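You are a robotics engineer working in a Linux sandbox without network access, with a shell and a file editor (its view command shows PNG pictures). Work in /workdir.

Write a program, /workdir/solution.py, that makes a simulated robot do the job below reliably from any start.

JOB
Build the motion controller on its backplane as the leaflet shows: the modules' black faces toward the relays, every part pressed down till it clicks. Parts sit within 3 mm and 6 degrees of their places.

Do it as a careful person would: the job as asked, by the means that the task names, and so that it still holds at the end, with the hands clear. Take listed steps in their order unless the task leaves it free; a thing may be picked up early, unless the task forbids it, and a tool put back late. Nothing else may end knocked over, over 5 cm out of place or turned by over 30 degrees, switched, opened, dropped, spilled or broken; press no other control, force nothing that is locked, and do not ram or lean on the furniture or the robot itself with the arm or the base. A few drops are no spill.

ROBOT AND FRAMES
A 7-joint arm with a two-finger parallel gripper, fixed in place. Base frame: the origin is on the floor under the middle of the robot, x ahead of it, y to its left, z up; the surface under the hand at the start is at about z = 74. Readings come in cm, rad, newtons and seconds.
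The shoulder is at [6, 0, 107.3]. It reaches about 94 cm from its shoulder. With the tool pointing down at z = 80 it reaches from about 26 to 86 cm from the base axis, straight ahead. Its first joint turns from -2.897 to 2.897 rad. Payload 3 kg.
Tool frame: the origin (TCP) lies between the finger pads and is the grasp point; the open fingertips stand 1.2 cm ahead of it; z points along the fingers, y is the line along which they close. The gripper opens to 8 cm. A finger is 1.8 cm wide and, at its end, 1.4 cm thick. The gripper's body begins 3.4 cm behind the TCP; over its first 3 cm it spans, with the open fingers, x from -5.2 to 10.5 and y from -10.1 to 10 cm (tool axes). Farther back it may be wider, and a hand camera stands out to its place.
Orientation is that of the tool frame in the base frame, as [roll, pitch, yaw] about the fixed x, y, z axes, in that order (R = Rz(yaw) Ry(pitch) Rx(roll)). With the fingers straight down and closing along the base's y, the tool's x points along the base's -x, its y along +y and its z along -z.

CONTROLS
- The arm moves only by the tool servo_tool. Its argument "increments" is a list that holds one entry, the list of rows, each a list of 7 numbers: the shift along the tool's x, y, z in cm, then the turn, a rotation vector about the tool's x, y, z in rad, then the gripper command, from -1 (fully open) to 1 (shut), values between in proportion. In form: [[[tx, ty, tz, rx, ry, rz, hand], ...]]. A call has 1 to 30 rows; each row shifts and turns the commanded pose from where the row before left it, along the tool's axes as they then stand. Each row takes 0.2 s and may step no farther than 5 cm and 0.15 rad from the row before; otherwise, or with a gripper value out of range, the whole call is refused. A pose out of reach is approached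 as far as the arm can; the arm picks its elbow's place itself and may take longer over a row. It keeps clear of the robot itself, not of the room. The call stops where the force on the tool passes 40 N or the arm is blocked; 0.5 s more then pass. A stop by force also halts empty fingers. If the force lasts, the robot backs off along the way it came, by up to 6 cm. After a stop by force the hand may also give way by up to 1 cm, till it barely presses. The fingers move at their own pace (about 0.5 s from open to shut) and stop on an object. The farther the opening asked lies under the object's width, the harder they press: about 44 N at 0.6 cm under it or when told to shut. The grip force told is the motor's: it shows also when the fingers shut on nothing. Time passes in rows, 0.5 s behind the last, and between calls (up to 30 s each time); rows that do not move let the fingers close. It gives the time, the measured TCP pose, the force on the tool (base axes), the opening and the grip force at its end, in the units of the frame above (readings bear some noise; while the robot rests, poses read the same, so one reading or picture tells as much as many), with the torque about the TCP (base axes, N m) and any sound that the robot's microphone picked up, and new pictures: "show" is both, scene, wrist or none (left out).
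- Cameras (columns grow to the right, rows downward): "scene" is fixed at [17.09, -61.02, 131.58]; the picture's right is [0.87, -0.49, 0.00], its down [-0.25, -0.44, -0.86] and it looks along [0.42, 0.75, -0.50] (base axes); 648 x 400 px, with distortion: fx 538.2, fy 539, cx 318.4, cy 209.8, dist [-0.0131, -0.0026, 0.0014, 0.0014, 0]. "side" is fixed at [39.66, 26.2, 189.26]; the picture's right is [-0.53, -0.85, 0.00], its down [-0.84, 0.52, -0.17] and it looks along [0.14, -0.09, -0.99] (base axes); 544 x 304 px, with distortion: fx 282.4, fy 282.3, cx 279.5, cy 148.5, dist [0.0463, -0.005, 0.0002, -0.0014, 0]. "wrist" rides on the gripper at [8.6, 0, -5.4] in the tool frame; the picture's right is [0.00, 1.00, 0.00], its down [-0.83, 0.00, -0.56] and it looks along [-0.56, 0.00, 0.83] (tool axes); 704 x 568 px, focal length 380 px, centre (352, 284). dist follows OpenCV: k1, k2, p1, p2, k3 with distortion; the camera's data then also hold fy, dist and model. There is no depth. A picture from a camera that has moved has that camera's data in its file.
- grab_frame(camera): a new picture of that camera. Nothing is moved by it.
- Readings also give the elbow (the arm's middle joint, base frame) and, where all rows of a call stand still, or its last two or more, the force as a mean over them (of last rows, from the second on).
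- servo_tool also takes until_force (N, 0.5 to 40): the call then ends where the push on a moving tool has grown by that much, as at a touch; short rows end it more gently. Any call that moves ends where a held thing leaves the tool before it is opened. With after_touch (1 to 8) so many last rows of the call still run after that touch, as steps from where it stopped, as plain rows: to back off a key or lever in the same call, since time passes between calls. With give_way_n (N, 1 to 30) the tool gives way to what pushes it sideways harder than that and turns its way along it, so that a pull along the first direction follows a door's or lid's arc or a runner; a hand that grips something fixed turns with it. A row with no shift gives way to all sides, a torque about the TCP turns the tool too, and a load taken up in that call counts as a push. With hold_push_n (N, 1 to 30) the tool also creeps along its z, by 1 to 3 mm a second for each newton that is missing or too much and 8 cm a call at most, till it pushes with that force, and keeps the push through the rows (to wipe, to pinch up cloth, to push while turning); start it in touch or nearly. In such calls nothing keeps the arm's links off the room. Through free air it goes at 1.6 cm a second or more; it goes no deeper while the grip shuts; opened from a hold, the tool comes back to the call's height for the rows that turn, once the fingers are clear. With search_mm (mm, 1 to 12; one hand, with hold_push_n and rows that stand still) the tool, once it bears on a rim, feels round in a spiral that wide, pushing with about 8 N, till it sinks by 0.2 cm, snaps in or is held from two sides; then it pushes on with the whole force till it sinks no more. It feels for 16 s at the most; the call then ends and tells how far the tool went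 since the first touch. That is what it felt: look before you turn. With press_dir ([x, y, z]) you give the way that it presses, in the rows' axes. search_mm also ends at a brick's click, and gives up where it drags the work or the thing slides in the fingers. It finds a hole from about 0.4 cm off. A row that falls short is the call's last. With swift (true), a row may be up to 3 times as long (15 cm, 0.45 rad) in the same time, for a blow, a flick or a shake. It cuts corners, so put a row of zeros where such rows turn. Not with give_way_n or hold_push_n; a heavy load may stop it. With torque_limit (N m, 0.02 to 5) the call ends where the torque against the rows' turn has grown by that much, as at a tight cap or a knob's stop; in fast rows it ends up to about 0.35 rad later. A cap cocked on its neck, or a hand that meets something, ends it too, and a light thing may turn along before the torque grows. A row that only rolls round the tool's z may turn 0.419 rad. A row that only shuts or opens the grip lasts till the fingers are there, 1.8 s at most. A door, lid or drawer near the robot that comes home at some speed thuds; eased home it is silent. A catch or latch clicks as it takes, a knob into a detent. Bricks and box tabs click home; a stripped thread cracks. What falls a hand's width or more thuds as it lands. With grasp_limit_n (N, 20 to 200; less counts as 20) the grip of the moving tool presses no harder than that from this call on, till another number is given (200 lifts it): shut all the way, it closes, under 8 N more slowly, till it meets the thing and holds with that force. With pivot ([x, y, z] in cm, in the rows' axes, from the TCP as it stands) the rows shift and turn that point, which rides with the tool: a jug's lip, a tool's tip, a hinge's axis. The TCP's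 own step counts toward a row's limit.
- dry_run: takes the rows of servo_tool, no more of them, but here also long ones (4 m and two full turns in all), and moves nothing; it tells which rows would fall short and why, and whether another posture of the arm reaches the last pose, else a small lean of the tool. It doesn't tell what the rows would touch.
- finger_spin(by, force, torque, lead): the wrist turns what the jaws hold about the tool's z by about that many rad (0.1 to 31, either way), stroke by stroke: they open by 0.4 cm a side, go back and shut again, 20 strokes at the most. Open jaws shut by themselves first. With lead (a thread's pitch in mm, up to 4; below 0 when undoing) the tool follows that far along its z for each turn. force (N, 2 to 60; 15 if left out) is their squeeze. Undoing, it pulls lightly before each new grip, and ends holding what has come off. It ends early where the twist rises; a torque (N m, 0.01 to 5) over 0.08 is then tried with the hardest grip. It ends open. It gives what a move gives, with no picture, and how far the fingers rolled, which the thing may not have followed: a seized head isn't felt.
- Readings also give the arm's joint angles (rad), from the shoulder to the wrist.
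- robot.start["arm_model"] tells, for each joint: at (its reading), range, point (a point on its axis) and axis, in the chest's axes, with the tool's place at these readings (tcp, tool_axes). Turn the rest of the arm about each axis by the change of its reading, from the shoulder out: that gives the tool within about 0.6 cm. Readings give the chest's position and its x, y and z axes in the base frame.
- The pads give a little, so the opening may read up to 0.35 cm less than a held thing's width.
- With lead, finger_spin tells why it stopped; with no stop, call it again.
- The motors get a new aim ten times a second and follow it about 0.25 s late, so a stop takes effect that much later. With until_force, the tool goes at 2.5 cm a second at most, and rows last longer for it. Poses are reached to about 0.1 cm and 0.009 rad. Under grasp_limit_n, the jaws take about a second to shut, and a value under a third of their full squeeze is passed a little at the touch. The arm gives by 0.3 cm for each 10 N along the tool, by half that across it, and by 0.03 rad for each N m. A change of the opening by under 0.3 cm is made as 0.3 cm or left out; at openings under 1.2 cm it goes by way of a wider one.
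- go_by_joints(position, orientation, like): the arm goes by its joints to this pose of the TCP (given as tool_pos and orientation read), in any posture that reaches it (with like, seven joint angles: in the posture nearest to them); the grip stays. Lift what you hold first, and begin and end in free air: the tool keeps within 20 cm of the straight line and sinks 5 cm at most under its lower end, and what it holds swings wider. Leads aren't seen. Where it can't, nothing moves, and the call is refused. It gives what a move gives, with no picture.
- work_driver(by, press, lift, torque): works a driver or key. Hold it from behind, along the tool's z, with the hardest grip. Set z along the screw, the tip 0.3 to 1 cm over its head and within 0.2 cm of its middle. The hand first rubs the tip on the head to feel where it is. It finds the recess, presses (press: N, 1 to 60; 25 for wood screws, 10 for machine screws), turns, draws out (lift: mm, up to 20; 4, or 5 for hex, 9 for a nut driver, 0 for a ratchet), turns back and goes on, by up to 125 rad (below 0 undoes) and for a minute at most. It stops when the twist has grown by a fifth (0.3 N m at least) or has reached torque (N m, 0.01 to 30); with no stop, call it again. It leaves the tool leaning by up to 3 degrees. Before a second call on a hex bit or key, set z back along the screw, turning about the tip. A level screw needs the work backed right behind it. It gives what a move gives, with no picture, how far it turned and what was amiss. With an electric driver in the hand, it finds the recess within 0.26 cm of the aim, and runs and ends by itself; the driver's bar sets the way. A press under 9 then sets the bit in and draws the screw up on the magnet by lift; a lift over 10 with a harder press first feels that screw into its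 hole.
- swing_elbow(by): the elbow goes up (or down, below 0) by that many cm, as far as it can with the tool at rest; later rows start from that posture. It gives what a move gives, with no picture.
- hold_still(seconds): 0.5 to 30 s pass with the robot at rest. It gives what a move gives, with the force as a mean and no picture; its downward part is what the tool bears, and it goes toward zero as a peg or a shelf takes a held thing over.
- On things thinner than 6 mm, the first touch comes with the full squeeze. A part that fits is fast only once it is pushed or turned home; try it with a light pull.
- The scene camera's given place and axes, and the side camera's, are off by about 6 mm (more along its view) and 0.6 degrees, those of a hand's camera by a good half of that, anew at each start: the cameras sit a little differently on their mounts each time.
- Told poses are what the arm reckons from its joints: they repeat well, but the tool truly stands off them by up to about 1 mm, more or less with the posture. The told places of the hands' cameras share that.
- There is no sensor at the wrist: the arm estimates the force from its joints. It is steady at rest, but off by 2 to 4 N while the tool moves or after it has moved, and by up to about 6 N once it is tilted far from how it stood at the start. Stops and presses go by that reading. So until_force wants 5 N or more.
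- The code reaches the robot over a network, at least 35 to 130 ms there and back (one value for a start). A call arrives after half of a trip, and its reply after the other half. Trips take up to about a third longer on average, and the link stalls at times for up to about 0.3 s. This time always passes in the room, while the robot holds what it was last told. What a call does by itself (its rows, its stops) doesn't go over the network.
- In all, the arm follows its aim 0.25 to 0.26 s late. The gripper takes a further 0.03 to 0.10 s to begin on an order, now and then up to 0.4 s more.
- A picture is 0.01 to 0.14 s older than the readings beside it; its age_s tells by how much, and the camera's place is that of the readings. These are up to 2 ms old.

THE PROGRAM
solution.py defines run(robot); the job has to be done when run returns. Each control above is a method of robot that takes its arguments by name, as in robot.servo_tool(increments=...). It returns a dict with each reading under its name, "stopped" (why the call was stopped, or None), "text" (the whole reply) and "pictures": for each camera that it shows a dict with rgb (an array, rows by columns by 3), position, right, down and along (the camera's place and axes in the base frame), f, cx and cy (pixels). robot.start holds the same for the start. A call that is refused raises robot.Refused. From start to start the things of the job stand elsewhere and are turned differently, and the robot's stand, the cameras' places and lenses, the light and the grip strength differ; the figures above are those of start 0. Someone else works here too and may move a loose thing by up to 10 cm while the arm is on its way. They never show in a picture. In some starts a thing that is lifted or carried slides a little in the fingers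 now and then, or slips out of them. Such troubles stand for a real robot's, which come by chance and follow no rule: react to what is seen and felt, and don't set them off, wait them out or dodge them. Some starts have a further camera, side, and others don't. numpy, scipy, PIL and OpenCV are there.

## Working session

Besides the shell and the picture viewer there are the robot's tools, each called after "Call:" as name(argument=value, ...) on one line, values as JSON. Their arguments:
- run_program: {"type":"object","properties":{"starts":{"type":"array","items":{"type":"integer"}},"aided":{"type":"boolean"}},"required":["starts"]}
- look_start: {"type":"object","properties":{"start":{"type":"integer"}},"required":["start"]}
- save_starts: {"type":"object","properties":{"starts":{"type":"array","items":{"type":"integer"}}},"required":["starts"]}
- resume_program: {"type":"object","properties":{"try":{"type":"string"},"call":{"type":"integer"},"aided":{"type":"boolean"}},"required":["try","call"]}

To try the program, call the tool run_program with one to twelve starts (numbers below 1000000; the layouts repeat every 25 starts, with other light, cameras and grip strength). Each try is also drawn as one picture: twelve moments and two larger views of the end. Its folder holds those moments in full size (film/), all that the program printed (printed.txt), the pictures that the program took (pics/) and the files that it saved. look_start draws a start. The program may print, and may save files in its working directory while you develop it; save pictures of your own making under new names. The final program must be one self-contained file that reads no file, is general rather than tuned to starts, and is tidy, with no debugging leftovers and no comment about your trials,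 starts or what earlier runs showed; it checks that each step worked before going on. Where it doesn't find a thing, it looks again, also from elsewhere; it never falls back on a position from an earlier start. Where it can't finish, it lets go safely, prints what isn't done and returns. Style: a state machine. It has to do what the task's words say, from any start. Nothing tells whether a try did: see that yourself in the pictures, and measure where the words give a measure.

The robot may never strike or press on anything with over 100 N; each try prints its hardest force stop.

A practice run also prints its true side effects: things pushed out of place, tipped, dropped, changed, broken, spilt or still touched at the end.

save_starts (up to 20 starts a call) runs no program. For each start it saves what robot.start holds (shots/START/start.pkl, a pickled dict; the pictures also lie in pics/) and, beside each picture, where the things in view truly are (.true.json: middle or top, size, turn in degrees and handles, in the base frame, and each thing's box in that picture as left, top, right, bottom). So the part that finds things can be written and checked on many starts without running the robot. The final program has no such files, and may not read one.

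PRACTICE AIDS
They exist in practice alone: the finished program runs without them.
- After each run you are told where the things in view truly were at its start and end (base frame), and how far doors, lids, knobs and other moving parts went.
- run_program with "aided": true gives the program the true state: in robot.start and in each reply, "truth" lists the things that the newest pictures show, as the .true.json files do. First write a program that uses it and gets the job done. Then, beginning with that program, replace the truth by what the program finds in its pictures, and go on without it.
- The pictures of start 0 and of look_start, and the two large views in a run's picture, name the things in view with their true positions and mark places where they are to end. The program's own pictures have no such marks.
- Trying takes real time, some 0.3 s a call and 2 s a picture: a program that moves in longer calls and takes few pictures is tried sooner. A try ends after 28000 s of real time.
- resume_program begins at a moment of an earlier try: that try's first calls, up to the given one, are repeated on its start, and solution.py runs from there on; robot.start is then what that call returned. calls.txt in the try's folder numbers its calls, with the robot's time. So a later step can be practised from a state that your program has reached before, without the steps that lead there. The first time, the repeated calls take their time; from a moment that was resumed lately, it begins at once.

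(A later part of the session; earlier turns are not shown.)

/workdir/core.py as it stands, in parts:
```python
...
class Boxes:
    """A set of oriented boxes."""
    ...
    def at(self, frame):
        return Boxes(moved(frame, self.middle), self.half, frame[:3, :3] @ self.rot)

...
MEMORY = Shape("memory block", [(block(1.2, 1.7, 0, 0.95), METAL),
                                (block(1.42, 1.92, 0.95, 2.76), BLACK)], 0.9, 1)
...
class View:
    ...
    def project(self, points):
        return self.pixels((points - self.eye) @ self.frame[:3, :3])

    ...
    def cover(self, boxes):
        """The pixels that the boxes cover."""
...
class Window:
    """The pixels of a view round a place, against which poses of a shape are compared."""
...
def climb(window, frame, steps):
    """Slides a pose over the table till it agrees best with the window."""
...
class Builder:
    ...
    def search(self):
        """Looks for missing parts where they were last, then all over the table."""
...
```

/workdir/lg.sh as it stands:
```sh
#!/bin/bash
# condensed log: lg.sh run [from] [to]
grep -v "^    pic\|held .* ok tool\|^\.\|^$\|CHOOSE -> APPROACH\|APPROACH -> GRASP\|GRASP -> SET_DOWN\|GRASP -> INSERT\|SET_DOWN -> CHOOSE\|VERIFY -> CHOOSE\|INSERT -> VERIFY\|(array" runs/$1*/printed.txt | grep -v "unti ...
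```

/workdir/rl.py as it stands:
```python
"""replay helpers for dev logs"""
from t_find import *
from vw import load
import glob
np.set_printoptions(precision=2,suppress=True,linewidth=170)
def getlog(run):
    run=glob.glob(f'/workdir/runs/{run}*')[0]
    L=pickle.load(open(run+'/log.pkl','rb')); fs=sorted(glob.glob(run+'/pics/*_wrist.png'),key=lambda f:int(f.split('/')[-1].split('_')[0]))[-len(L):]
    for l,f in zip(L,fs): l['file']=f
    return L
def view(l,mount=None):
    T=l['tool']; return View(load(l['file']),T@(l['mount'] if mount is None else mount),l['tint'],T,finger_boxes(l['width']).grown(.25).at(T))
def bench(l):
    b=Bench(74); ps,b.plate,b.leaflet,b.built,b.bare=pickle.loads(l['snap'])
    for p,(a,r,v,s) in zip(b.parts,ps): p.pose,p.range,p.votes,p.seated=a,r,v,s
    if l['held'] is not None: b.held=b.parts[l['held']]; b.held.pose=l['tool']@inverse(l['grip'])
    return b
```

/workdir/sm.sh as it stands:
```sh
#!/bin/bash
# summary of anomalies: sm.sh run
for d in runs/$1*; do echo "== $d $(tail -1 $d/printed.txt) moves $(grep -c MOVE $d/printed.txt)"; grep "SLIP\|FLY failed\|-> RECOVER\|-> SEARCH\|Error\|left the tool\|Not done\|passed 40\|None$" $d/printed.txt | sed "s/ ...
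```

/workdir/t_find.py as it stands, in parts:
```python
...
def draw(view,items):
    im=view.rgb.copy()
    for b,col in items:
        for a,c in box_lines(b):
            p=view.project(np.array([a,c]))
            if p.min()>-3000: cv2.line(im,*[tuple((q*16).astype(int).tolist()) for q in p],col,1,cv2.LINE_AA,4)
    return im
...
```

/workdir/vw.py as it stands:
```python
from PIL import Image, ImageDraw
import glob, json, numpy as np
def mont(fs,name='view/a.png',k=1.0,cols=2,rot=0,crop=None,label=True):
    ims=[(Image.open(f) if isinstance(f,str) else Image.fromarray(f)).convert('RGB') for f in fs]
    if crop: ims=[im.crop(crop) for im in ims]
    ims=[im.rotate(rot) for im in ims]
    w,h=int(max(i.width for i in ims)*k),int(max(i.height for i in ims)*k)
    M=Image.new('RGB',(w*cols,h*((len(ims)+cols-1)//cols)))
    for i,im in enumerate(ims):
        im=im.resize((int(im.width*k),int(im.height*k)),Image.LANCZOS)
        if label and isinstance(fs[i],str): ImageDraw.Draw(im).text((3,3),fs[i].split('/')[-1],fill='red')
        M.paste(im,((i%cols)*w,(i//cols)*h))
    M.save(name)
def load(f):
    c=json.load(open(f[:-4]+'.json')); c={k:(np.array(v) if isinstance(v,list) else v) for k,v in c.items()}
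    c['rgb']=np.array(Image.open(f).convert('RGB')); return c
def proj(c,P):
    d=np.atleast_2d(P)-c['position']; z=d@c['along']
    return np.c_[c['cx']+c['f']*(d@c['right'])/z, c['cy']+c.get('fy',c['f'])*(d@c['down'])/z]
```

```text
...................................................................................................................................................................................................................................................................................................................................................................................................................................................................................................................................................................................................................................................................................................................................................................................................................................................................................................................................................................................................................................................................................................................................................................................................................................................................................................................................................................................................................................................................................................................................................................................................................................................................................................................................................................................................................................................................................................................................................................................................................................................................................................................................................................................................................................................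.................................................................................................................................................................................................................................................................................
RESULT built 7 the memory block did not go in sim 929 real 537

start 37: the program ran to its end; ended at 1291 s after 680 calls; force stops 0; side effects: none; picture: runs/012_start37/film.png
truly, at the start (base frame, cm): supply module middle [39.5, 15.7, 75.9], turned 86.0 degrees; processor module middle [74.0, 51.8, 76.2], turned -109.0 degrees; input module middle [62.9, 48.4, 75.2], turned -139.0 degrees; output module middle [73.9, 13.7, 75.2], turned -90.0 degrees; safety module middle [41.4, -5.8, 75.2], turned 53.0 degrees; axis module middle [51.2, -1.4, 75.5], turned -58.0 degrees; terminal block middle [46.6, 18.6, 74.7], turned 129.0 degrees; memory block middle [76.1, 29.3, 74.7], turned 150.0 degrees; terminal block middle [48.7, 46.5, 74.7], turned 7.0 degrees; terminal block middle [68.1, -23.4, 74.7], turned -55.0 degrees; terminal block middle [58.8, -20.1, 74.7], turned -49.0 degrees; terminal block middle [71.2, -8.2, 74.7], turned 93.0 degrees; plug-in relay middle [66.4, 37.9, 75.1], turned -52.0 degrees; plug-in relay middle [76.4, 35.3, 75.1], turned 42.0 degrees; plug-in relay middle [38.5, 30.3, 75.1], turned 92.0 degrees; fuse carrier middle [50.5, 7.6, 74.7], turned 67.0 degrees
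truly, at the end (base frame, cm): supply module middle [63.7, 26.8, 78.2], turned -90.0 degrees; processor module middle [63.7, 21.7, 78.2], turned -90.0 degrees; input module middle [63.7, 17.3, 78.2], turned -90.0 degrees; output module middle [63.7, 13.9, 78.2], turned -90.0 degrees; safety module middle [63.7, 10.5, 78.2], turned -90.0 degrees; axis module middle [63.7, 6.8, 78.2], turned -90.0 degrees; terminal block middle [63.7, 26.8, 82.0], turned -90.0 degrees; memory block middle [63.7, 21.7, 82.0], turned -90.0 degrees; terminal block middle [63.7, 17.3, 82.0], turned -90.0 degrees; terminal block middle [63.7, 13.9, 82.0], turned -90.0 degrees; terminal block middle [63.7, 10.5, 82.0], turned -90.0 degrees; terminal block middle [63.7, 6.8, 82.0], turned -90.0 degrees; plug-in relay middle [55.7, 22.4, 77.0], turned -91.0 degrees; plug-in relay middle [55.7, 17.8, 77.0], turned -90.0 degrees; plug-in relay middle [55.7, 27.0, 77.0], turned -89.0 degrees; fuse carrier middle [55.7, 7.2, 76.4], turned -90.0 degrees
.............................................................................................................................................................................................................................................................................................................................................................................................................................................................................................................................................................................................................................................................................................................................................................................................................................................................................................................................................................................................................................................................................................................................................................................................................................................................................................................................................................................................................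...................................................................................................................................................................................................................................................................................................................................................................................................................................................................................................................................................................................................................................................................................................................................................................................................................................................................................................................................................................................................................................................................................................................................................
RESULT built 17  sim 1291 real 720

start 38: the program ran to its end; ended at 1295 s after 664 calls; force stops 0; side effects: none; picture: runs/012_start38/film.png
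truly, at the start (base frame, cm): supply module middle [58.4, 29.9, 75.9], turned 9.0 degrees; processor module middle [39.3, 29.2, 76.2], turned -90.0 degrees; input module middle [59.4, 43.5, 75.2], turned -147.0 degrees; output module middle [81.3, -20.6, 75.2], turned -6.0 degrees; safety module middle [70.4, 26.1, 75.2], turned -5.0 degrees; axis module middle [61.0, -16.7, 75.5], turned 72.0 degrees; terminal block middle [79.8, 34.1, 74.7], turned -82.0 degrees; memory block middle [70.3, 40.2, 74.7], turned 155.0 degrees; terminal block middle [51.3, 35.0, 74.7], turned -25.0 degrees; terminal block middle [34.3, 12.1, 74.7], turned -89.0 degrees; terminal block middle [50.1, -17.5, 74.7], turned 143.0 degrees; terminal block middle [68.5, -13.4, 74.7], turned 47.0 degrees; plug-in relay middle [69.1, 9.8, 76.1], turned 163.0 degrees; plug-in relay middle [69.3, 17.4, 75.1], turned -91.0 degrees; plug-in relay middle [44.7, 39.9, 75.1], turned 25.0 degrees; fuse carrier middle [41.9, 4.6, 74.7], turned 151.0 degrees
truly, at the end (base frame, cm): supply module middle [58.7, 21.8, 78.2], turned -90.0 degrees; processor module middle [58.7, 16.7, 78.2], turned -89.0 degrees; input module middle [58.7, 12.3, 78.2], turned -90.0 degrees; output module middle [58.7, 8.9, 78.2], turned -91.0 degrees; safety module middle [58.7, 5.5, 78.2], turned -90.0 degrees; axis module middle [58.7, 1.8, 78.2], turned -90.0 degrees; terminal block middle [58.7, 21.8, 82.0], turned -91.0 degrees; memory block middle [58.7, 16.7, 82.0], turned -90.0 degrees; terminal block middle [58.7, 12.3, 82.0], turned -90.0 degrees; terminal block middle [58.7, 8.9, 82.0], turned -91.0 degrees; terminal block middle [58.7, 5.5, 82.0], turned -91.0 degrees; terminal block middle [58.7, 1.8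, 82.0], turned -90.0 degrees; plug-in relay middle [50.7, 12.8, 77.0], turned 91.0 degrees; plug-in relay middle [50.7, 17.4, 77.0], turned 90.0 degrees; plug-in relay middle [50.7, 22.0, 77.0], turned 90.0 degrees; fuse carrier middle [50.7, 6.8, 76.4], turned -91.0 degrees
...........................................................................................................................................................................................................................................................................................................................................................................................................................................................................................................................................................................................................................................................................................................................................................................................................................................................................................................................................................................................................................................................................................................................................................................................................................................................................................................................................................................................................................................................................................................................................................................................................................................................................................................................................................................................................................................................................................................................................................................................................................................................................................................................................................................................................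.....................................................................................................................................................................................................................................................................................................................................................
RESULT built 17  sim 1295 real 728
```

```bash
cd /workdir
W=150 ./sm.sh 012 7
```

```text
== runs/012_start27 RESULT built 6 the blue terminal block did not go in sim 783 real 431 moves 37
 processor module None
 relay None
[0] t=47 c=23 CHOOSE -> SEARCH (0.0s)
 c44 {} [64.77, -27.16, 82.68] F [-2.5, -2.2, 0.3] w 0.0 stopped in row 10: the held thing left the tool
 FLY failed [ 64.77 -27.16 82.68] [ 63.16 -28.57 78.15] [-0.74 0.83 0.16 1.54 0.66 1.21 0.17] []
[0] t=99 c=44 SET_DOWN -> RECOVER (0.0s)
[0] t=102 c=46 CHOOSE -> SEARCH (0.0s)
== runs/012_start28 RESULT built 17  sim 1364 real 744 moves 56
 c42 {} [64.88, 44.36, 82.53] F [-1.8, 0.8, 0.6] w 0.0 stopped in row 6: the held thing left the tool
 FLY failed [64.88 44.36 82.53] [65.58 43.55 78.07] [ 0.76 0.92 0.04 1.39 -1. 1.02 -1. ] []
[0] t=91 c=42 SET_DOWN -> RECOVER (0.0s)
[0] t=93 c=44 CHOOSE -> SEARCH (0.0s)
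 c202 {} [58.61, 15.46, 89.88] F [-2.0, 1.4, 0.0] w 0.0 stopped in row 17: the held thing left the tool
 FLY failed [58.61 15.46 89.88] [58.7 15.5 80.74] [-0.1 0.28 0.38 2.22 -0.15 0.67 -1.18] []
[4] t=397 c=202 INSERT -> RECOVER (0.0s)
== runs/012_start29 RESULT built 17  sim 1494 real 823 moves 63
 processor module None
[0] t=49 c=23 CHOOSE -> SEARCH (0.0s)
[0] t=88 c=37 GRASP -> RECOVER (0.0s)
 held SET_DOWN SLIP tool [-0.75 0.02 -0.11] base [ 0.11 0.75 -0.09] tilt 89 90
 c183 {} [67.47, -18.04, 77.82] F [0.1, -0.7, 0.9] w 0.0 stopped in row 21: the held thing left the tool
 FLY failed [ 67.47 -18.04 77.82] [ 67.49 -17.96 75.5 ] [ 0.5 1.03 -0.89 1.75 1.01 0.9 -0.67] []
[3] t=368 c=183 SET_DOWN -> RECOVER (0.0s)
== runs/012_start31 RESULT built 17  sim 1147 real 627 moves 44
== runs/012_start33 RESULT built 17  sim 1520 real 810 moves 65
 held SET_DOWN SLIP tool [-0.4 0.01 -0.47] base [ 0.29 -0.5 0.21] tilt 90 90
 c72 {} [68.72, -15.67, 84.48] F [0.5, -0.8, -1.4] w 0.0 stopped in row 11: the held thing left the tool
 FLY failed [ 68.72 -15.67 84.48] [66.12 0.46 77.93] [-0.35 0.77 -0.1 1.57 0.83 1.28 0.2 ] []
[1] t=155 c=72 SET_DOWN -> RECOVER (0.0s)
[1] t=157 c=74 CHOOSE -> SEARCH (0.0s)
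 c93 {} [65.51, 2.28, 82.26] F [-0.1, -0.9, -1.8] w 0.0 stopped in row 4: the held thing left the tool
 FLY failed [65.51 2.28 82.26] [64.25 2.7 77.93] [-0.2 0.59 0.07 1.98 1.1 0.91 0.75] []
== runs/012_start34 RESULT built 17  sim 1295 real 708 moves 53
 c80 {} [59.56, 34.17, 82.49] F [-2.1, -1.1, -2.6] w 0.0 stopped in row 10: the held thing left the tool
 FLY failed [59.56 34.17 82.49] [58.23 37.7 78.03] [ 0.66 0.78 -0.33 1.66 1.07 1.28 0.21] []
[1] t=159 c=80 SET_DOWN -> RECOVER (0.0s)
[1] t=161 c=82 CHOOSE -> SEARCH (0.0s)
[1] t=171 c=87 CHOOSE -> SEARCH (0.0s)
[7] t=566 c=292 CHOOSE -> SEARCH (0.0s)
 c477 {} [33.7, -17.34, 78.13] F [0.0, -0.4, -0.2] w 0.0 stopped in row 5: the held thing left the tool
== runs/012_start35 RESULT built 15 not found: fuse carrier sim 1257 real 671 moves 45
[0] t=104 c=45 CHOOSE -> SEARCH (0.0s)
 c182 {} [39.39, -35.16, 82.2] F [-1.7, -1.1, 0.9] w 0.0 stopped in row 17: the held thing left the tool
 FLY failed [ 39.39 -35.16 82.2 ] [ 38.98 -37.33 77.68] [-0.93 0.44 -0.09 2.22 0.93 1.04 -1.12] []
[4] t=371 c=182 SET_DOWN -> RECOVER (0.0s)
[4] t=373 c=184 CHOOSE -> SEARCH (0.0s)
[14] t=1059 c=550 GRASP -> RECOVER (0.0s)
 c603 {} [50.12, -38.89, 81.84] F [-0.8, -3.0, 1.3] w 0.0 stopped in row 24: the held thing left the tool
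== runs/012_start36 RESULT built 7 the memory block did not go in sim 929 real 537 moves 38
[0] t=65 c=26 CHOOSE -> SEARCH (0.0s)
[1] t=237 c=89 INSERT -> RECOVER (0.1s)
[7] t=709 c=324 CHOOSE -> SEARCH (0.0s)
[7] t=717 c=328 CHOOSE -> SEARCH (0.0s)
[7] t=726 c=332 CHOOSE -> SEARCH (0.0s)
[7] t=757 c=348 CHOOSE -> SEARCH (0.0s)
[7] t=766 c=352 CHOOSE -> SEARCH (0.0s)
== runs/012_start37 RESULT built 17  sim 1291 real 720 moves 53
 c209 {} [53.4, -1.37, 82.57] F [1.4, 0.8, 1.2] w 4.68 stopped in row 27: the held thing left the tool
 FLY failed [53.4 -1.37 82.57] [50.4 7.57 80.62] [-0.04 0.34 -0. 2.3 0.06 0.76 -1.46] []
[5] t=440 c=209 APPROACH -> RECOVER (0.0s)
 held SET_DOWN SLIP tool [ 0.35 -0.07 -0.19] base [0.37 0.13 0.09] tilt 87 90
[5] t=469 c=226 CHOOSE -> SEARCH (0.0s)
 c520 {} [73.95, 36.93, 79.95] F [2.7, 1.2, 0.1] w 0.0 stopped in row 6: the held thing left the tool
 FLY failed [73.95 36.93 79.95] [56.24 41.45 75.39] [ 0.49 1.09 0.02 1.06 -0.03 0.99 -0.24] []
== runs/012_start38 RESULT built 17  sim 1295 real 728 moves 54
[0] t=62 c=25 CHOOSE -> SEARCH (0.0s)
 c46 {} [45.04, 50.24, 82.27] F [1.3, 0.4, 0.1] w 0.0 stopped in row 4: the held thing left the tool
 FLY failed [45.04 50.24 82.27] [43.96 51.98 78.06] [ 1.23 0.67 -0.18 1.87 -1.06 0.83 -0.86] []
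[0] t=100 c=46 SET_DOWN -> RECOVER (0.0s)
[0] t=102 c=48 CHOOSE -> SEARCH (0.0s)
 c101 {} [39.33, 30.03, 82.49] F [-1.0, 2.2, 2.1] w 0.0 stopped in row 5: the held thing left the tool
 FLY failed [39.33 30.03 82.49] [34.25 42.25 78.06] [ 0.69 0.52 0.23 2.07 -0.58 1.34 -0.28] []
```

```bash
cd /workdir && cat > drops.py <<'EOF'
import glob,re,sys,collections
tot=collections.Counter(); dr=collections.Counter()
for d in sorted(sum([glob.glob(f'runs/{r}*') for r in sys.argv[1:]],[])):
    last=None; out=[]; n=0
    for line in open(d+'/printed.txt'):
        if 'MOVE' in line:
            m=re.match(r'\s*MOVE (.*?) (SEAT|turn|shift) .*tilt (\S+) skew (\S+) open \S+ merit (\S+)',line); last=m.groups()
        if 'GRASP -> SET_DOWN' in line or 'GRASP -> INSERT' in line:
            key=('module' if 'module' in last[0] else 'small',last[1]); tot[key]+=1; n+=1
        if 'left the tool' in line:
            w=re.search(r' w (\S+)',line).group(1); row=re.search(r'row (\d+)',line).group(1); z=re.search(r', ([\d.]+)\] F',line).group(1)
            out.append('#%d %s/%s m%s r%s z%s%s'%(n,last[0].split()[0],last[1],last[4],row,z[:4],'' if w=='0.0' else ' w'+w)); dr[key]+=1
    print(d[5:],n,'; '.join(out))
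print({k:(dr[k],tot[k]) for k in tot})
EOF
python3 drops.py 009 010 012
```

```text
009_start7 33 #6 input/shift m0.99 r9 z79.5
010_start25 47 #8 input/turn m1.09 r14 z81.8; #9 input/turn m1.09 r5 z82.4; #47 fuse/SEAT m1.56 r19 z82.9
010_start26 42 
010_start27 0 
010_start28 16 
010_start29 1 #1 relay/shift m0.12 r7 z86.8
010_start32 46 #31 green/shift m0.58 r15 z81.6
012_start27 20 #2 supply/turn m1.11 r10 z82.6
012_start28 51 #2 supply/turn m1.11 r6 z82.5; #14 safety/SEAT m1.77 r17 z89.8; #40 relay/turn m1.03 r6 z79.7
012_start29 52 #11 output/shift m0.80 r21 z77.8; #31 yellow/SEAT m1.44 r9 z86.9; #35 green/SEAT m1.44 r18 z88.9; #39 relay/turn m0.94 r5 z81.9
012_start31 42 
012_start33 54 #4 processor/turn m1.10 r11 z84.4; #6 processor/turn m1.10 r4 z82.2; #9 input/shift m0.99 r8 z77.7 w3.2; #16 safety/turn m1.09 r6 z80.1; #22 blue/shift m0.53 r24 z79.7; #38 green/turn m0.54 r16 z80.7; #46 relay/shift m0.88 r4 z77.9
012_start34 50 #5 processor/turn m1.10 r10 z82.4; #34 relay/shift m0.88 r5 z78.1; #37 relay/SEAT m1.64 r5 z85.6; #40 relay/shift m1.00 r15 z77.8
012_start35 43 #12 safety/turn m1.09 r17 z82.2; #43 fuse/SEAT m1.52 r24 z81.8
012_start36 21 
012_start37 49 #14 fuse/shift m-0.02 r27 z82.5 w4.68; #38 relay/shift m0.68 r6 z79.9; #39 relay/shift m1.00 r4 z79.6
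012_start38 48 #2 supply/turn m1.11 r4 z82.2; #6 processor/turn m1.10 r5 z82.4; #18 axis/turn m1.08 r18 z83.2
{('module', 'turn'): (12, 103), ('module', 'SEAT'): (1, 93), ('module', 'shift'): (4, 62), ('small', 'shift'): (8, 93), ('small', 'turn'): (3, 133), ('small', 'SEAT'): (5, 131)}
```

```bash
cd /workdir && echo == 27; ./lg.sh 012_start27 | grep -A14 "MOVE blue term" | head -22; echo == 36; ./lg.sh 012_start36 | grep -A12 "MOVE memory" | tail -n +1 | head -30;  echo == 36b; ./lg.sh 012_start36 | grep -B5 -A3 "t=237"; echo == 31/35; grep -h -B4 -A3 "40 N\|force on the tool pass\|blocked" runs/012_start3[15]/printed.txt | grep -v "pic\|held " | cut -c1-200 | head -40
```

```text
== 27
 MOVE blue term shift [71.81 18.53 74.77] [1. 0. 0.] tilt 15 skew 0 open 5.8 merit 0.58 -> [ 62.76 -13. 74.77]
 c282 u5 [63.89, -14.79, 75.83] F [0.9, -0.7, -0.2] w 3.29 STOP10
 MOVE blue term turn [ 63.44 -14.17 74.77] [1. 0. 0.] tilt 51 skew 0 open 5.8 merit 0.54 -> [ 67.43 -16.19 74.07]
[6] t=581 c=287 GRASP -> RECOVER (0.0s)
[6] t=588 c=290 RECOVER -> CHOOSE (0.4s)
 MOVE blue term turn [ 63.57 -14.21 74.77] [1. 0. 0.] tilt 51 skew 0 open 5.8 merit 0.54 -> [ 67.43 -16.19 74.07]
[6] t=597 c=294 GRASP -> RECOVER (0.0s)
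[6] t=604 c=297 RECOVER -> CHOOSE (0.5s)
 MOVE blue term turn [ 63.6 -14.2 74.77] [1. 0. 0.] tilt 51 skew 0 open 5.8 merit 0.54 -> [ 67.43 -16.19 74.07]
[6] t=614 c=301 GRASP -> RECOVER (0.0s)
[6] t=624 c=305 RECOVER -> CHOOSE (0.5s)
 MOVE blue term turn [ 63.52 -14.24 74.77] [1. 0. 0.] tilt 51 skew 0 open 5.8 merit 0.54 -> [ 67.43 -16.19 74.07]
[6] t=635 c=310 GRASP -> RECOVER (0.0s)
[6] t=640 c=313 RECOVER -> CHOOSE (0.4s)
 MOVE blue term turn [ 63.6 -14.23 74.77] [1. 0. 0.] tilt 51 skew 0 open 5.8 merit 0.54 -> [ 67.43 -16.19 74.07]
[6] t=647 c=317 GRASP -> RECOVER (0.0s)
[6] t=650 c=320 RECOVER -> CHOOSE (0.4s)
 MOVE blue term turn [ 63.56 -14.22 74.77] [1. 0. 0.] tilt 51 skew 0 open 5.8 merit 0.54 -> [ 67.43 -16.19 74.07]
[6] t=657 c=324 GRASP -> RECOVER (0.0s)
[6] t=661 c=327 RECOVER -> CHOOSE (0.3s)
 MOVE blue term turn [ 63.57 -14.15 74.77] [1. 0. 0.] tilt 51 skew 0 open 5.8 merit 0.54 -> [ 67.43 -16.19 74.07]
[6] t=667 c=331 GRASP -> RECOVER (0.0s)
== 36
 MOVE memory block shift [67.77 28.99 74.74] [1. 0. 0.] tilt 0 skew 0 open 4.3 merit 0.73 -> [48.55 47.1 74.74]
 c310 u5 [47.22, 48.38, 75.46] F [-0.3, -0.7, -0.8] w 1.92 STOP10
 MOVE memory block turn [47.49 47.99 74.74] [1. 0. 0.] tilt 51 skew 0 open 4.3 merit 0.55 -> [43.49 51.99 74.03]
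 c319 u5 [44.44, 51.69, 76.41] F [0.5, -0.3, -0.7] w 1.92 STOP10
 MOVE memory block SEAT [43.49 51.99 75.41] [0. 0. 1.] tilt 0 skew 0 open 4.3 merit 1.42 -> [58.69 16.69 80.63]
[7] t=702 c=322 APPROACH -> CHOOSE (0.5s)
 MOVE memory block SEAT [43.65 51.96 75.41] [0. 0. 1.] tilt -0 skew 0 open 4.3 merit 1.42 -> [58.69 16.69 80.63]
[7] t=709 c=324 APPROACH -> CHOOSE (0.3s)
[7] t=709 c=324 CHOOSE -> SEARCH (0.0s)
[7] t=712 c=326 SEARCH -> CHOOSE (0.6s)
 MOVE memory block SEAT [43.66 51.95 75.41] [0. 0. 1.] tilt -0 skew 0 open 4.3 merit 1.42 -> [58.69 16.69 80.63]
[7] t=717 c=328 APPROACH -> CHOOSE (0.3s)
[7] t=717 c=328 CHOOSE -> SEARCH (0.0s)
[7] t=721 c=330 SEARCH -> CHOOSE (0.7s)
 MOVE memory block SEAT [43.64 51.99 75.41] [0. 0. 1.] tilt -0 skew 0 open 4.3 merit 1.42 -> [58.69 16.69 80.63]
[7] t=726 c=332 APPROACH -> CHOOSE (0.3s)
[7] t=726 c=332 CHOOSE -> SEARCH (0.0s)
[7] t=751 c=346 SEARCH -> CHOOSE (2.8s)
 MOVE memory block SEAT [43.67 51.94 75.41] [0. 0. 1.] tilt 0 skew 0 open 4.3 merit 1.42 -> [58.69 16.69 80.63]
[7] t=757 c=348 APPROACH -> CHOOSE (0.4s)
[7] t=757 c=348 CHOOSE -> SEARCH (0.0s)
[7] t=760 c=350 SEARCH -> CHOOSE (0.8s)
 MOVE memory block SEAT [43.64 51.99 75.41] [0. 0. 1.] tilt -0 skew 0 open 4.3 merit 1.42 -> [58.69 16.69 80.63]
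[7] t=766 c=352 APPROACH -> CHOOSE (0.3s)
[7] t=766 c=352 CHOOSE -> SEARCH (0.0s)
[7] t=769 c=354 SEARCH -> CHOOSE (0.8s)
 MOVE memory block SEAT [43.67 51.95 75.41] [0. 0. 1.] tilt -0 skew 0 open 4.3 merit 1.42 -> [58.69 16.69 80.63]
[7] t=774 c=356 APPROACH -> CHOOSE (0.4s)
[7] t=774 c=356 CHOOSE -> SEARCH (0.0s)
[7] t=800 c=370 SEARCH -> CHOOSE (3.0s)
== 36b
 MOVE processor module SEAT [41.49 49.99 77.38] [0. 0. 1.] tilt 0 skew 0 open 7.8 merit 1.78 -> [58.69 16.69 74.83]
 c84 u7 [58.77, 16.81, 81.88] F [1.5, 0.4, -2.9] w 5.38 
 c87 u7 [58.75, 16.68, 81.21] F [0.8, 0.0, -0.3] w 5.38 STOP5
 c88 search3 [58.7, 16.75, 80.19] F [1.5, -0.3, 4.7] w 5.38 [-0.01, 0.08, 0.0] 
 c89 search5 [58.65, 16.64, 80.19] F [4.6, -2.0, 1.8] w 5.38 [-0.05, -0.08, 0.01] 
[1] t=237 c=89 INSERT -> RECOVER (0.1s)
[1] t=238 c=90 RECOVER -> SET_DOWN (0.1s)
 c93 u5 [39.51, 39.98, 79.27] F [1.9, -1.1, -0.2] w 5.38 STOP10
 MOVE processor module SEAT [39.49 39.99 77.38] [0. 0. 1.] tilt 0 skew 0 open 7.8 merit 1.77 -> [58.69 16.69 74.83]
== 31/35
    c54 {'until_force': 7} [18.07, 63.74, 81.82] F [-0.4, -0.7, 1.9] w 5.38   
    c57 {'until_force': 7} [18.24, 63.67, 80.07] F [-2.9, -1.2, 2.6] w 5.38   stopped in row 11: the force on the tool changed by as much as was asked; the commanded pose now lies on the r
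    c58 {'hold_push_n': 30, 'search_mm': 3} [18.21, 63.66, 79.89] F [-0.6, 3.3, -0.4] w 5.39 snap [-0.02, -0.03, -0.15] stopped in row 5: the force on the tool passed its limit at 40 N (the readings a
[0] t=124 c=59 INSERT -> VERIFY (0.1s)
[1] t=125 c=61 VERIFY -> CHOOSE (0.4s)
--
    c83 {'until_force': 7} [23.3, 63.69, 81.69] F [-1.1, -0.1, 0.2] w 5.38   
    c86 {'until_force': 7} [23.34, 63.69, 80.09] F [-0.6, -0.4, 2.8] w 5.38   stopped in row 10: the force on the tool changed by as much as was asked; the commanded pose now lies on the r
    c87 {'hold_push_n': 30, 'search_mm': 3} [23.31, 63.66, 79.96] F [-1.5, 2.1, 0.4] w 5.39 snap [-0.04, -0.03, -0.14] stopped in row 5: the force on the tool passed its limit at 40 N (the readings ar
[1] t=182 c=88 INSERT -> VERIFY (0.1s)
[2] t=183 c=90 VERIFY -> CHOOSE (0.4s)
--
    c56 {'until_force': 7} [58.62, -23.22, 81.78] F [-2.3, -0.8, -2.4] w 5.38   
    c59 {'until_force': 7} [58.64, -23.22, 80.05] F [-1.6, -0.4, -1.2] w 5.38   stopped in row 11: the force on the tool changed by as much as was asked; the commanded pose now lies on the r
    c60 {'hold_push_n': 30, 'search_mm': 3} [58.61, -23.23, 79.9] F [1.3, -2.6, -1.8] w 5.38 snap [-0.03, 0.03, -0.14] stopped in row 5: the force on the tool passed its limit at 40 N (the readings ar
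[0] t=139 c=61 INSERT -> VERIFY (0.1s)
[1] t=140 c=63 VERIFY -> CHOOSE (0.6s)
```

```bash
cd /workdir && grep -A9 "t=57[0-9] c=28[45]" runs/012_start27/printed.txt | cut -c1-180 | head -14; grep "^plate" runs/012_start*/printed.txt | cut -c6-; echo == 37; grep -B12 -A4 "c209" runs/012_start37/printed.txt | grep -v "pic\|CHOOSE ->"| cut -c1-170; echo == 33;  grep -B3 -A8 "w 3.2  stopped" runs/012_start33/printed.txt | grep -v "pic"| cut -c1-170; python3 - <<'EOF'
from rl import *
ims=[]
L=getlog('012_start36')
for l in [l for l in L if l['call'] in (322,324,326,328)]:
    v=view(l); b=bench(l); m=np.array([43.6,52,75.4]); u,w=v.project(m).astype(int)
    p=b.parts[7]
    if p.pose is not None: print(climb(Window(v,MEMORY,p.middle,v.cover(Boxes())),p.pose,(.08,))[1:])
    ims+=[im[w-90:w+90,u-90:u+90] for im in (draw(v,[(p.shape.boxes.at(p.pose),(255,0,255))] if p.pose is not None else []),PAL[v.labels])]
mont(ims,cols=8)
EOF
```

```text
[6] t=579 c=285 APPROACH -> GRASP (0.4s)
    c287 {'until_force': 9} [63.84, -14.87, 79.54] F [-0.3, -1.3, -0.6] w 5.8   
[6] t=581 c=287 GRASP -> RECOVER (0.0s)
    pic 62 RECOVER
[6] t=588 c=290 RECOVER -> CHOOSE (0.4s)
[6] t=588 c=290 CHOOSE -> APPROACH (0.3s)
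  MOVE blue terminal block turn [ 63.57 -14.21  74.77] [1. 0. 0.] tilt 51 skew 0 open 5.8 merit 0.54 -> [ 67.43 -16.19  74.07]
    pic 63 APPROACH
[6] t=594 c=292 APPROACH -> GRASP (0.4s)
    c294 {'until_force': 9} [64.0, -14.97, 79.56] F [-1.6, -2.0, 1.4] w 5.8   
012_start27/printed.txt:plate [55.52 11.85 74.07] mount [ 8.64  0.01 -5.6 ] leaflet [-0.5 23.5]
012_start28/printed.txt:plate [55.5  22.   73.99] mount [ 8.6  -0.1  -5.37] leaflet [-9.5 22.5]
012_start29/printed.txt:plate [55.46 32.03 74.05] mount [ 8.65 -0.08 -5.81] leaflet [ 4.5 20.5]
012_start31/printed.txt:plate [27.98 60.48 73.93] mount [ 8.67  0.03 -5.13] leaflet [ 5.  22.5]
012_start33/printed.txt:plate [ 55.5  -23.03  73.85] mount [ 8.45  0.28 -4.89] leaflet [-6. 23.]
012_start34/printed.txt:plate [ 55.44 -18.03  73.95] mount [ 8.81  0.44 -5.56] leaflet [-9.5 22.5]
012_start35/printed.txt:plate [ 55.39 -33.02  73.92] mount [ 8.39  0.03 -5.19] leaflet [-4. 22.]
012_start36/printed.txt:plate [55.49 11.99 74.03] mount [ 8.77  0.05 -5.69] leaflet [ 4.  20.5]
012_start37/printed.txt:plate [60.49 16.99 73.97] mount [ 8.41  0.14 -4.35] leaflet [-6.5 24. ]
012_start38/printed.txt:plate [55.52 11.99 73.98] mount [ 8.77 -0.39 -5.6 ] leaflet [ 4.5 22.5]
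== 37
  MOVE axis module shift [51.15 -1.41 75.47] [1. 0. 0.] tilt 15 skew 0 open 8.0 merit 0.73 -> [ 53.89 -14.31  75.47]
[5] t=421 c=199 APPROACH -> GRASP (0.1s)
    c201 {'until_force': 9} [51.12, -1.4, 75.72] F [0.9, 0.7, 1.6] w 7.97   
[5] t=428 c=204 GRASP -> SET_DOWN (0.0s)
    held SET_DOWN ok tool [0.06 0.05 0.  ] base [-0.05  0.06  0.01] tilt 90 90
    c207 {'until_force': 5} [54.5, -10.93, 75.75] F [1.7, 1.3, 1.3] w 6.67   stopped in row 10: the force on the tool changed by as much as was asked; the commanded pose 
[5] t=434 c=208 SET_DOWN -> CHOOSE (0.1s)
  MOVE fuse carrier shift [50.48  7.54 74.67] [1. 0. 0.] tilt -15 skew 12 open 4.6 merit -0.02 -> [46.21  4.52 74.67]
    c209 {} [53.4, -1.37, 82.57] F [1.4, 0.8, 1.2] w 4.68   stopped in row 27: the held thing left the tool; the commanded pose is now the measured one
    FLY failed [53.4  -1.37 82.57] [50.4   7.57 80.62] [-0.04  0.34 -0.    2.3   0.06  0.76 -1.46] []
[5] t=440 c=209 APPROACH -> RECOVER (0.0s)
[5] t=443 c=212 RECOVER -> CHOOSE (0.5s)
== 33
(np.float64(0.6545454545454545), np.float64(1.0))
(np.float64(0.2796803652968037), np.float64(1.0))
(np.float64(0.3949771689497717), np.float64(1.0))
```

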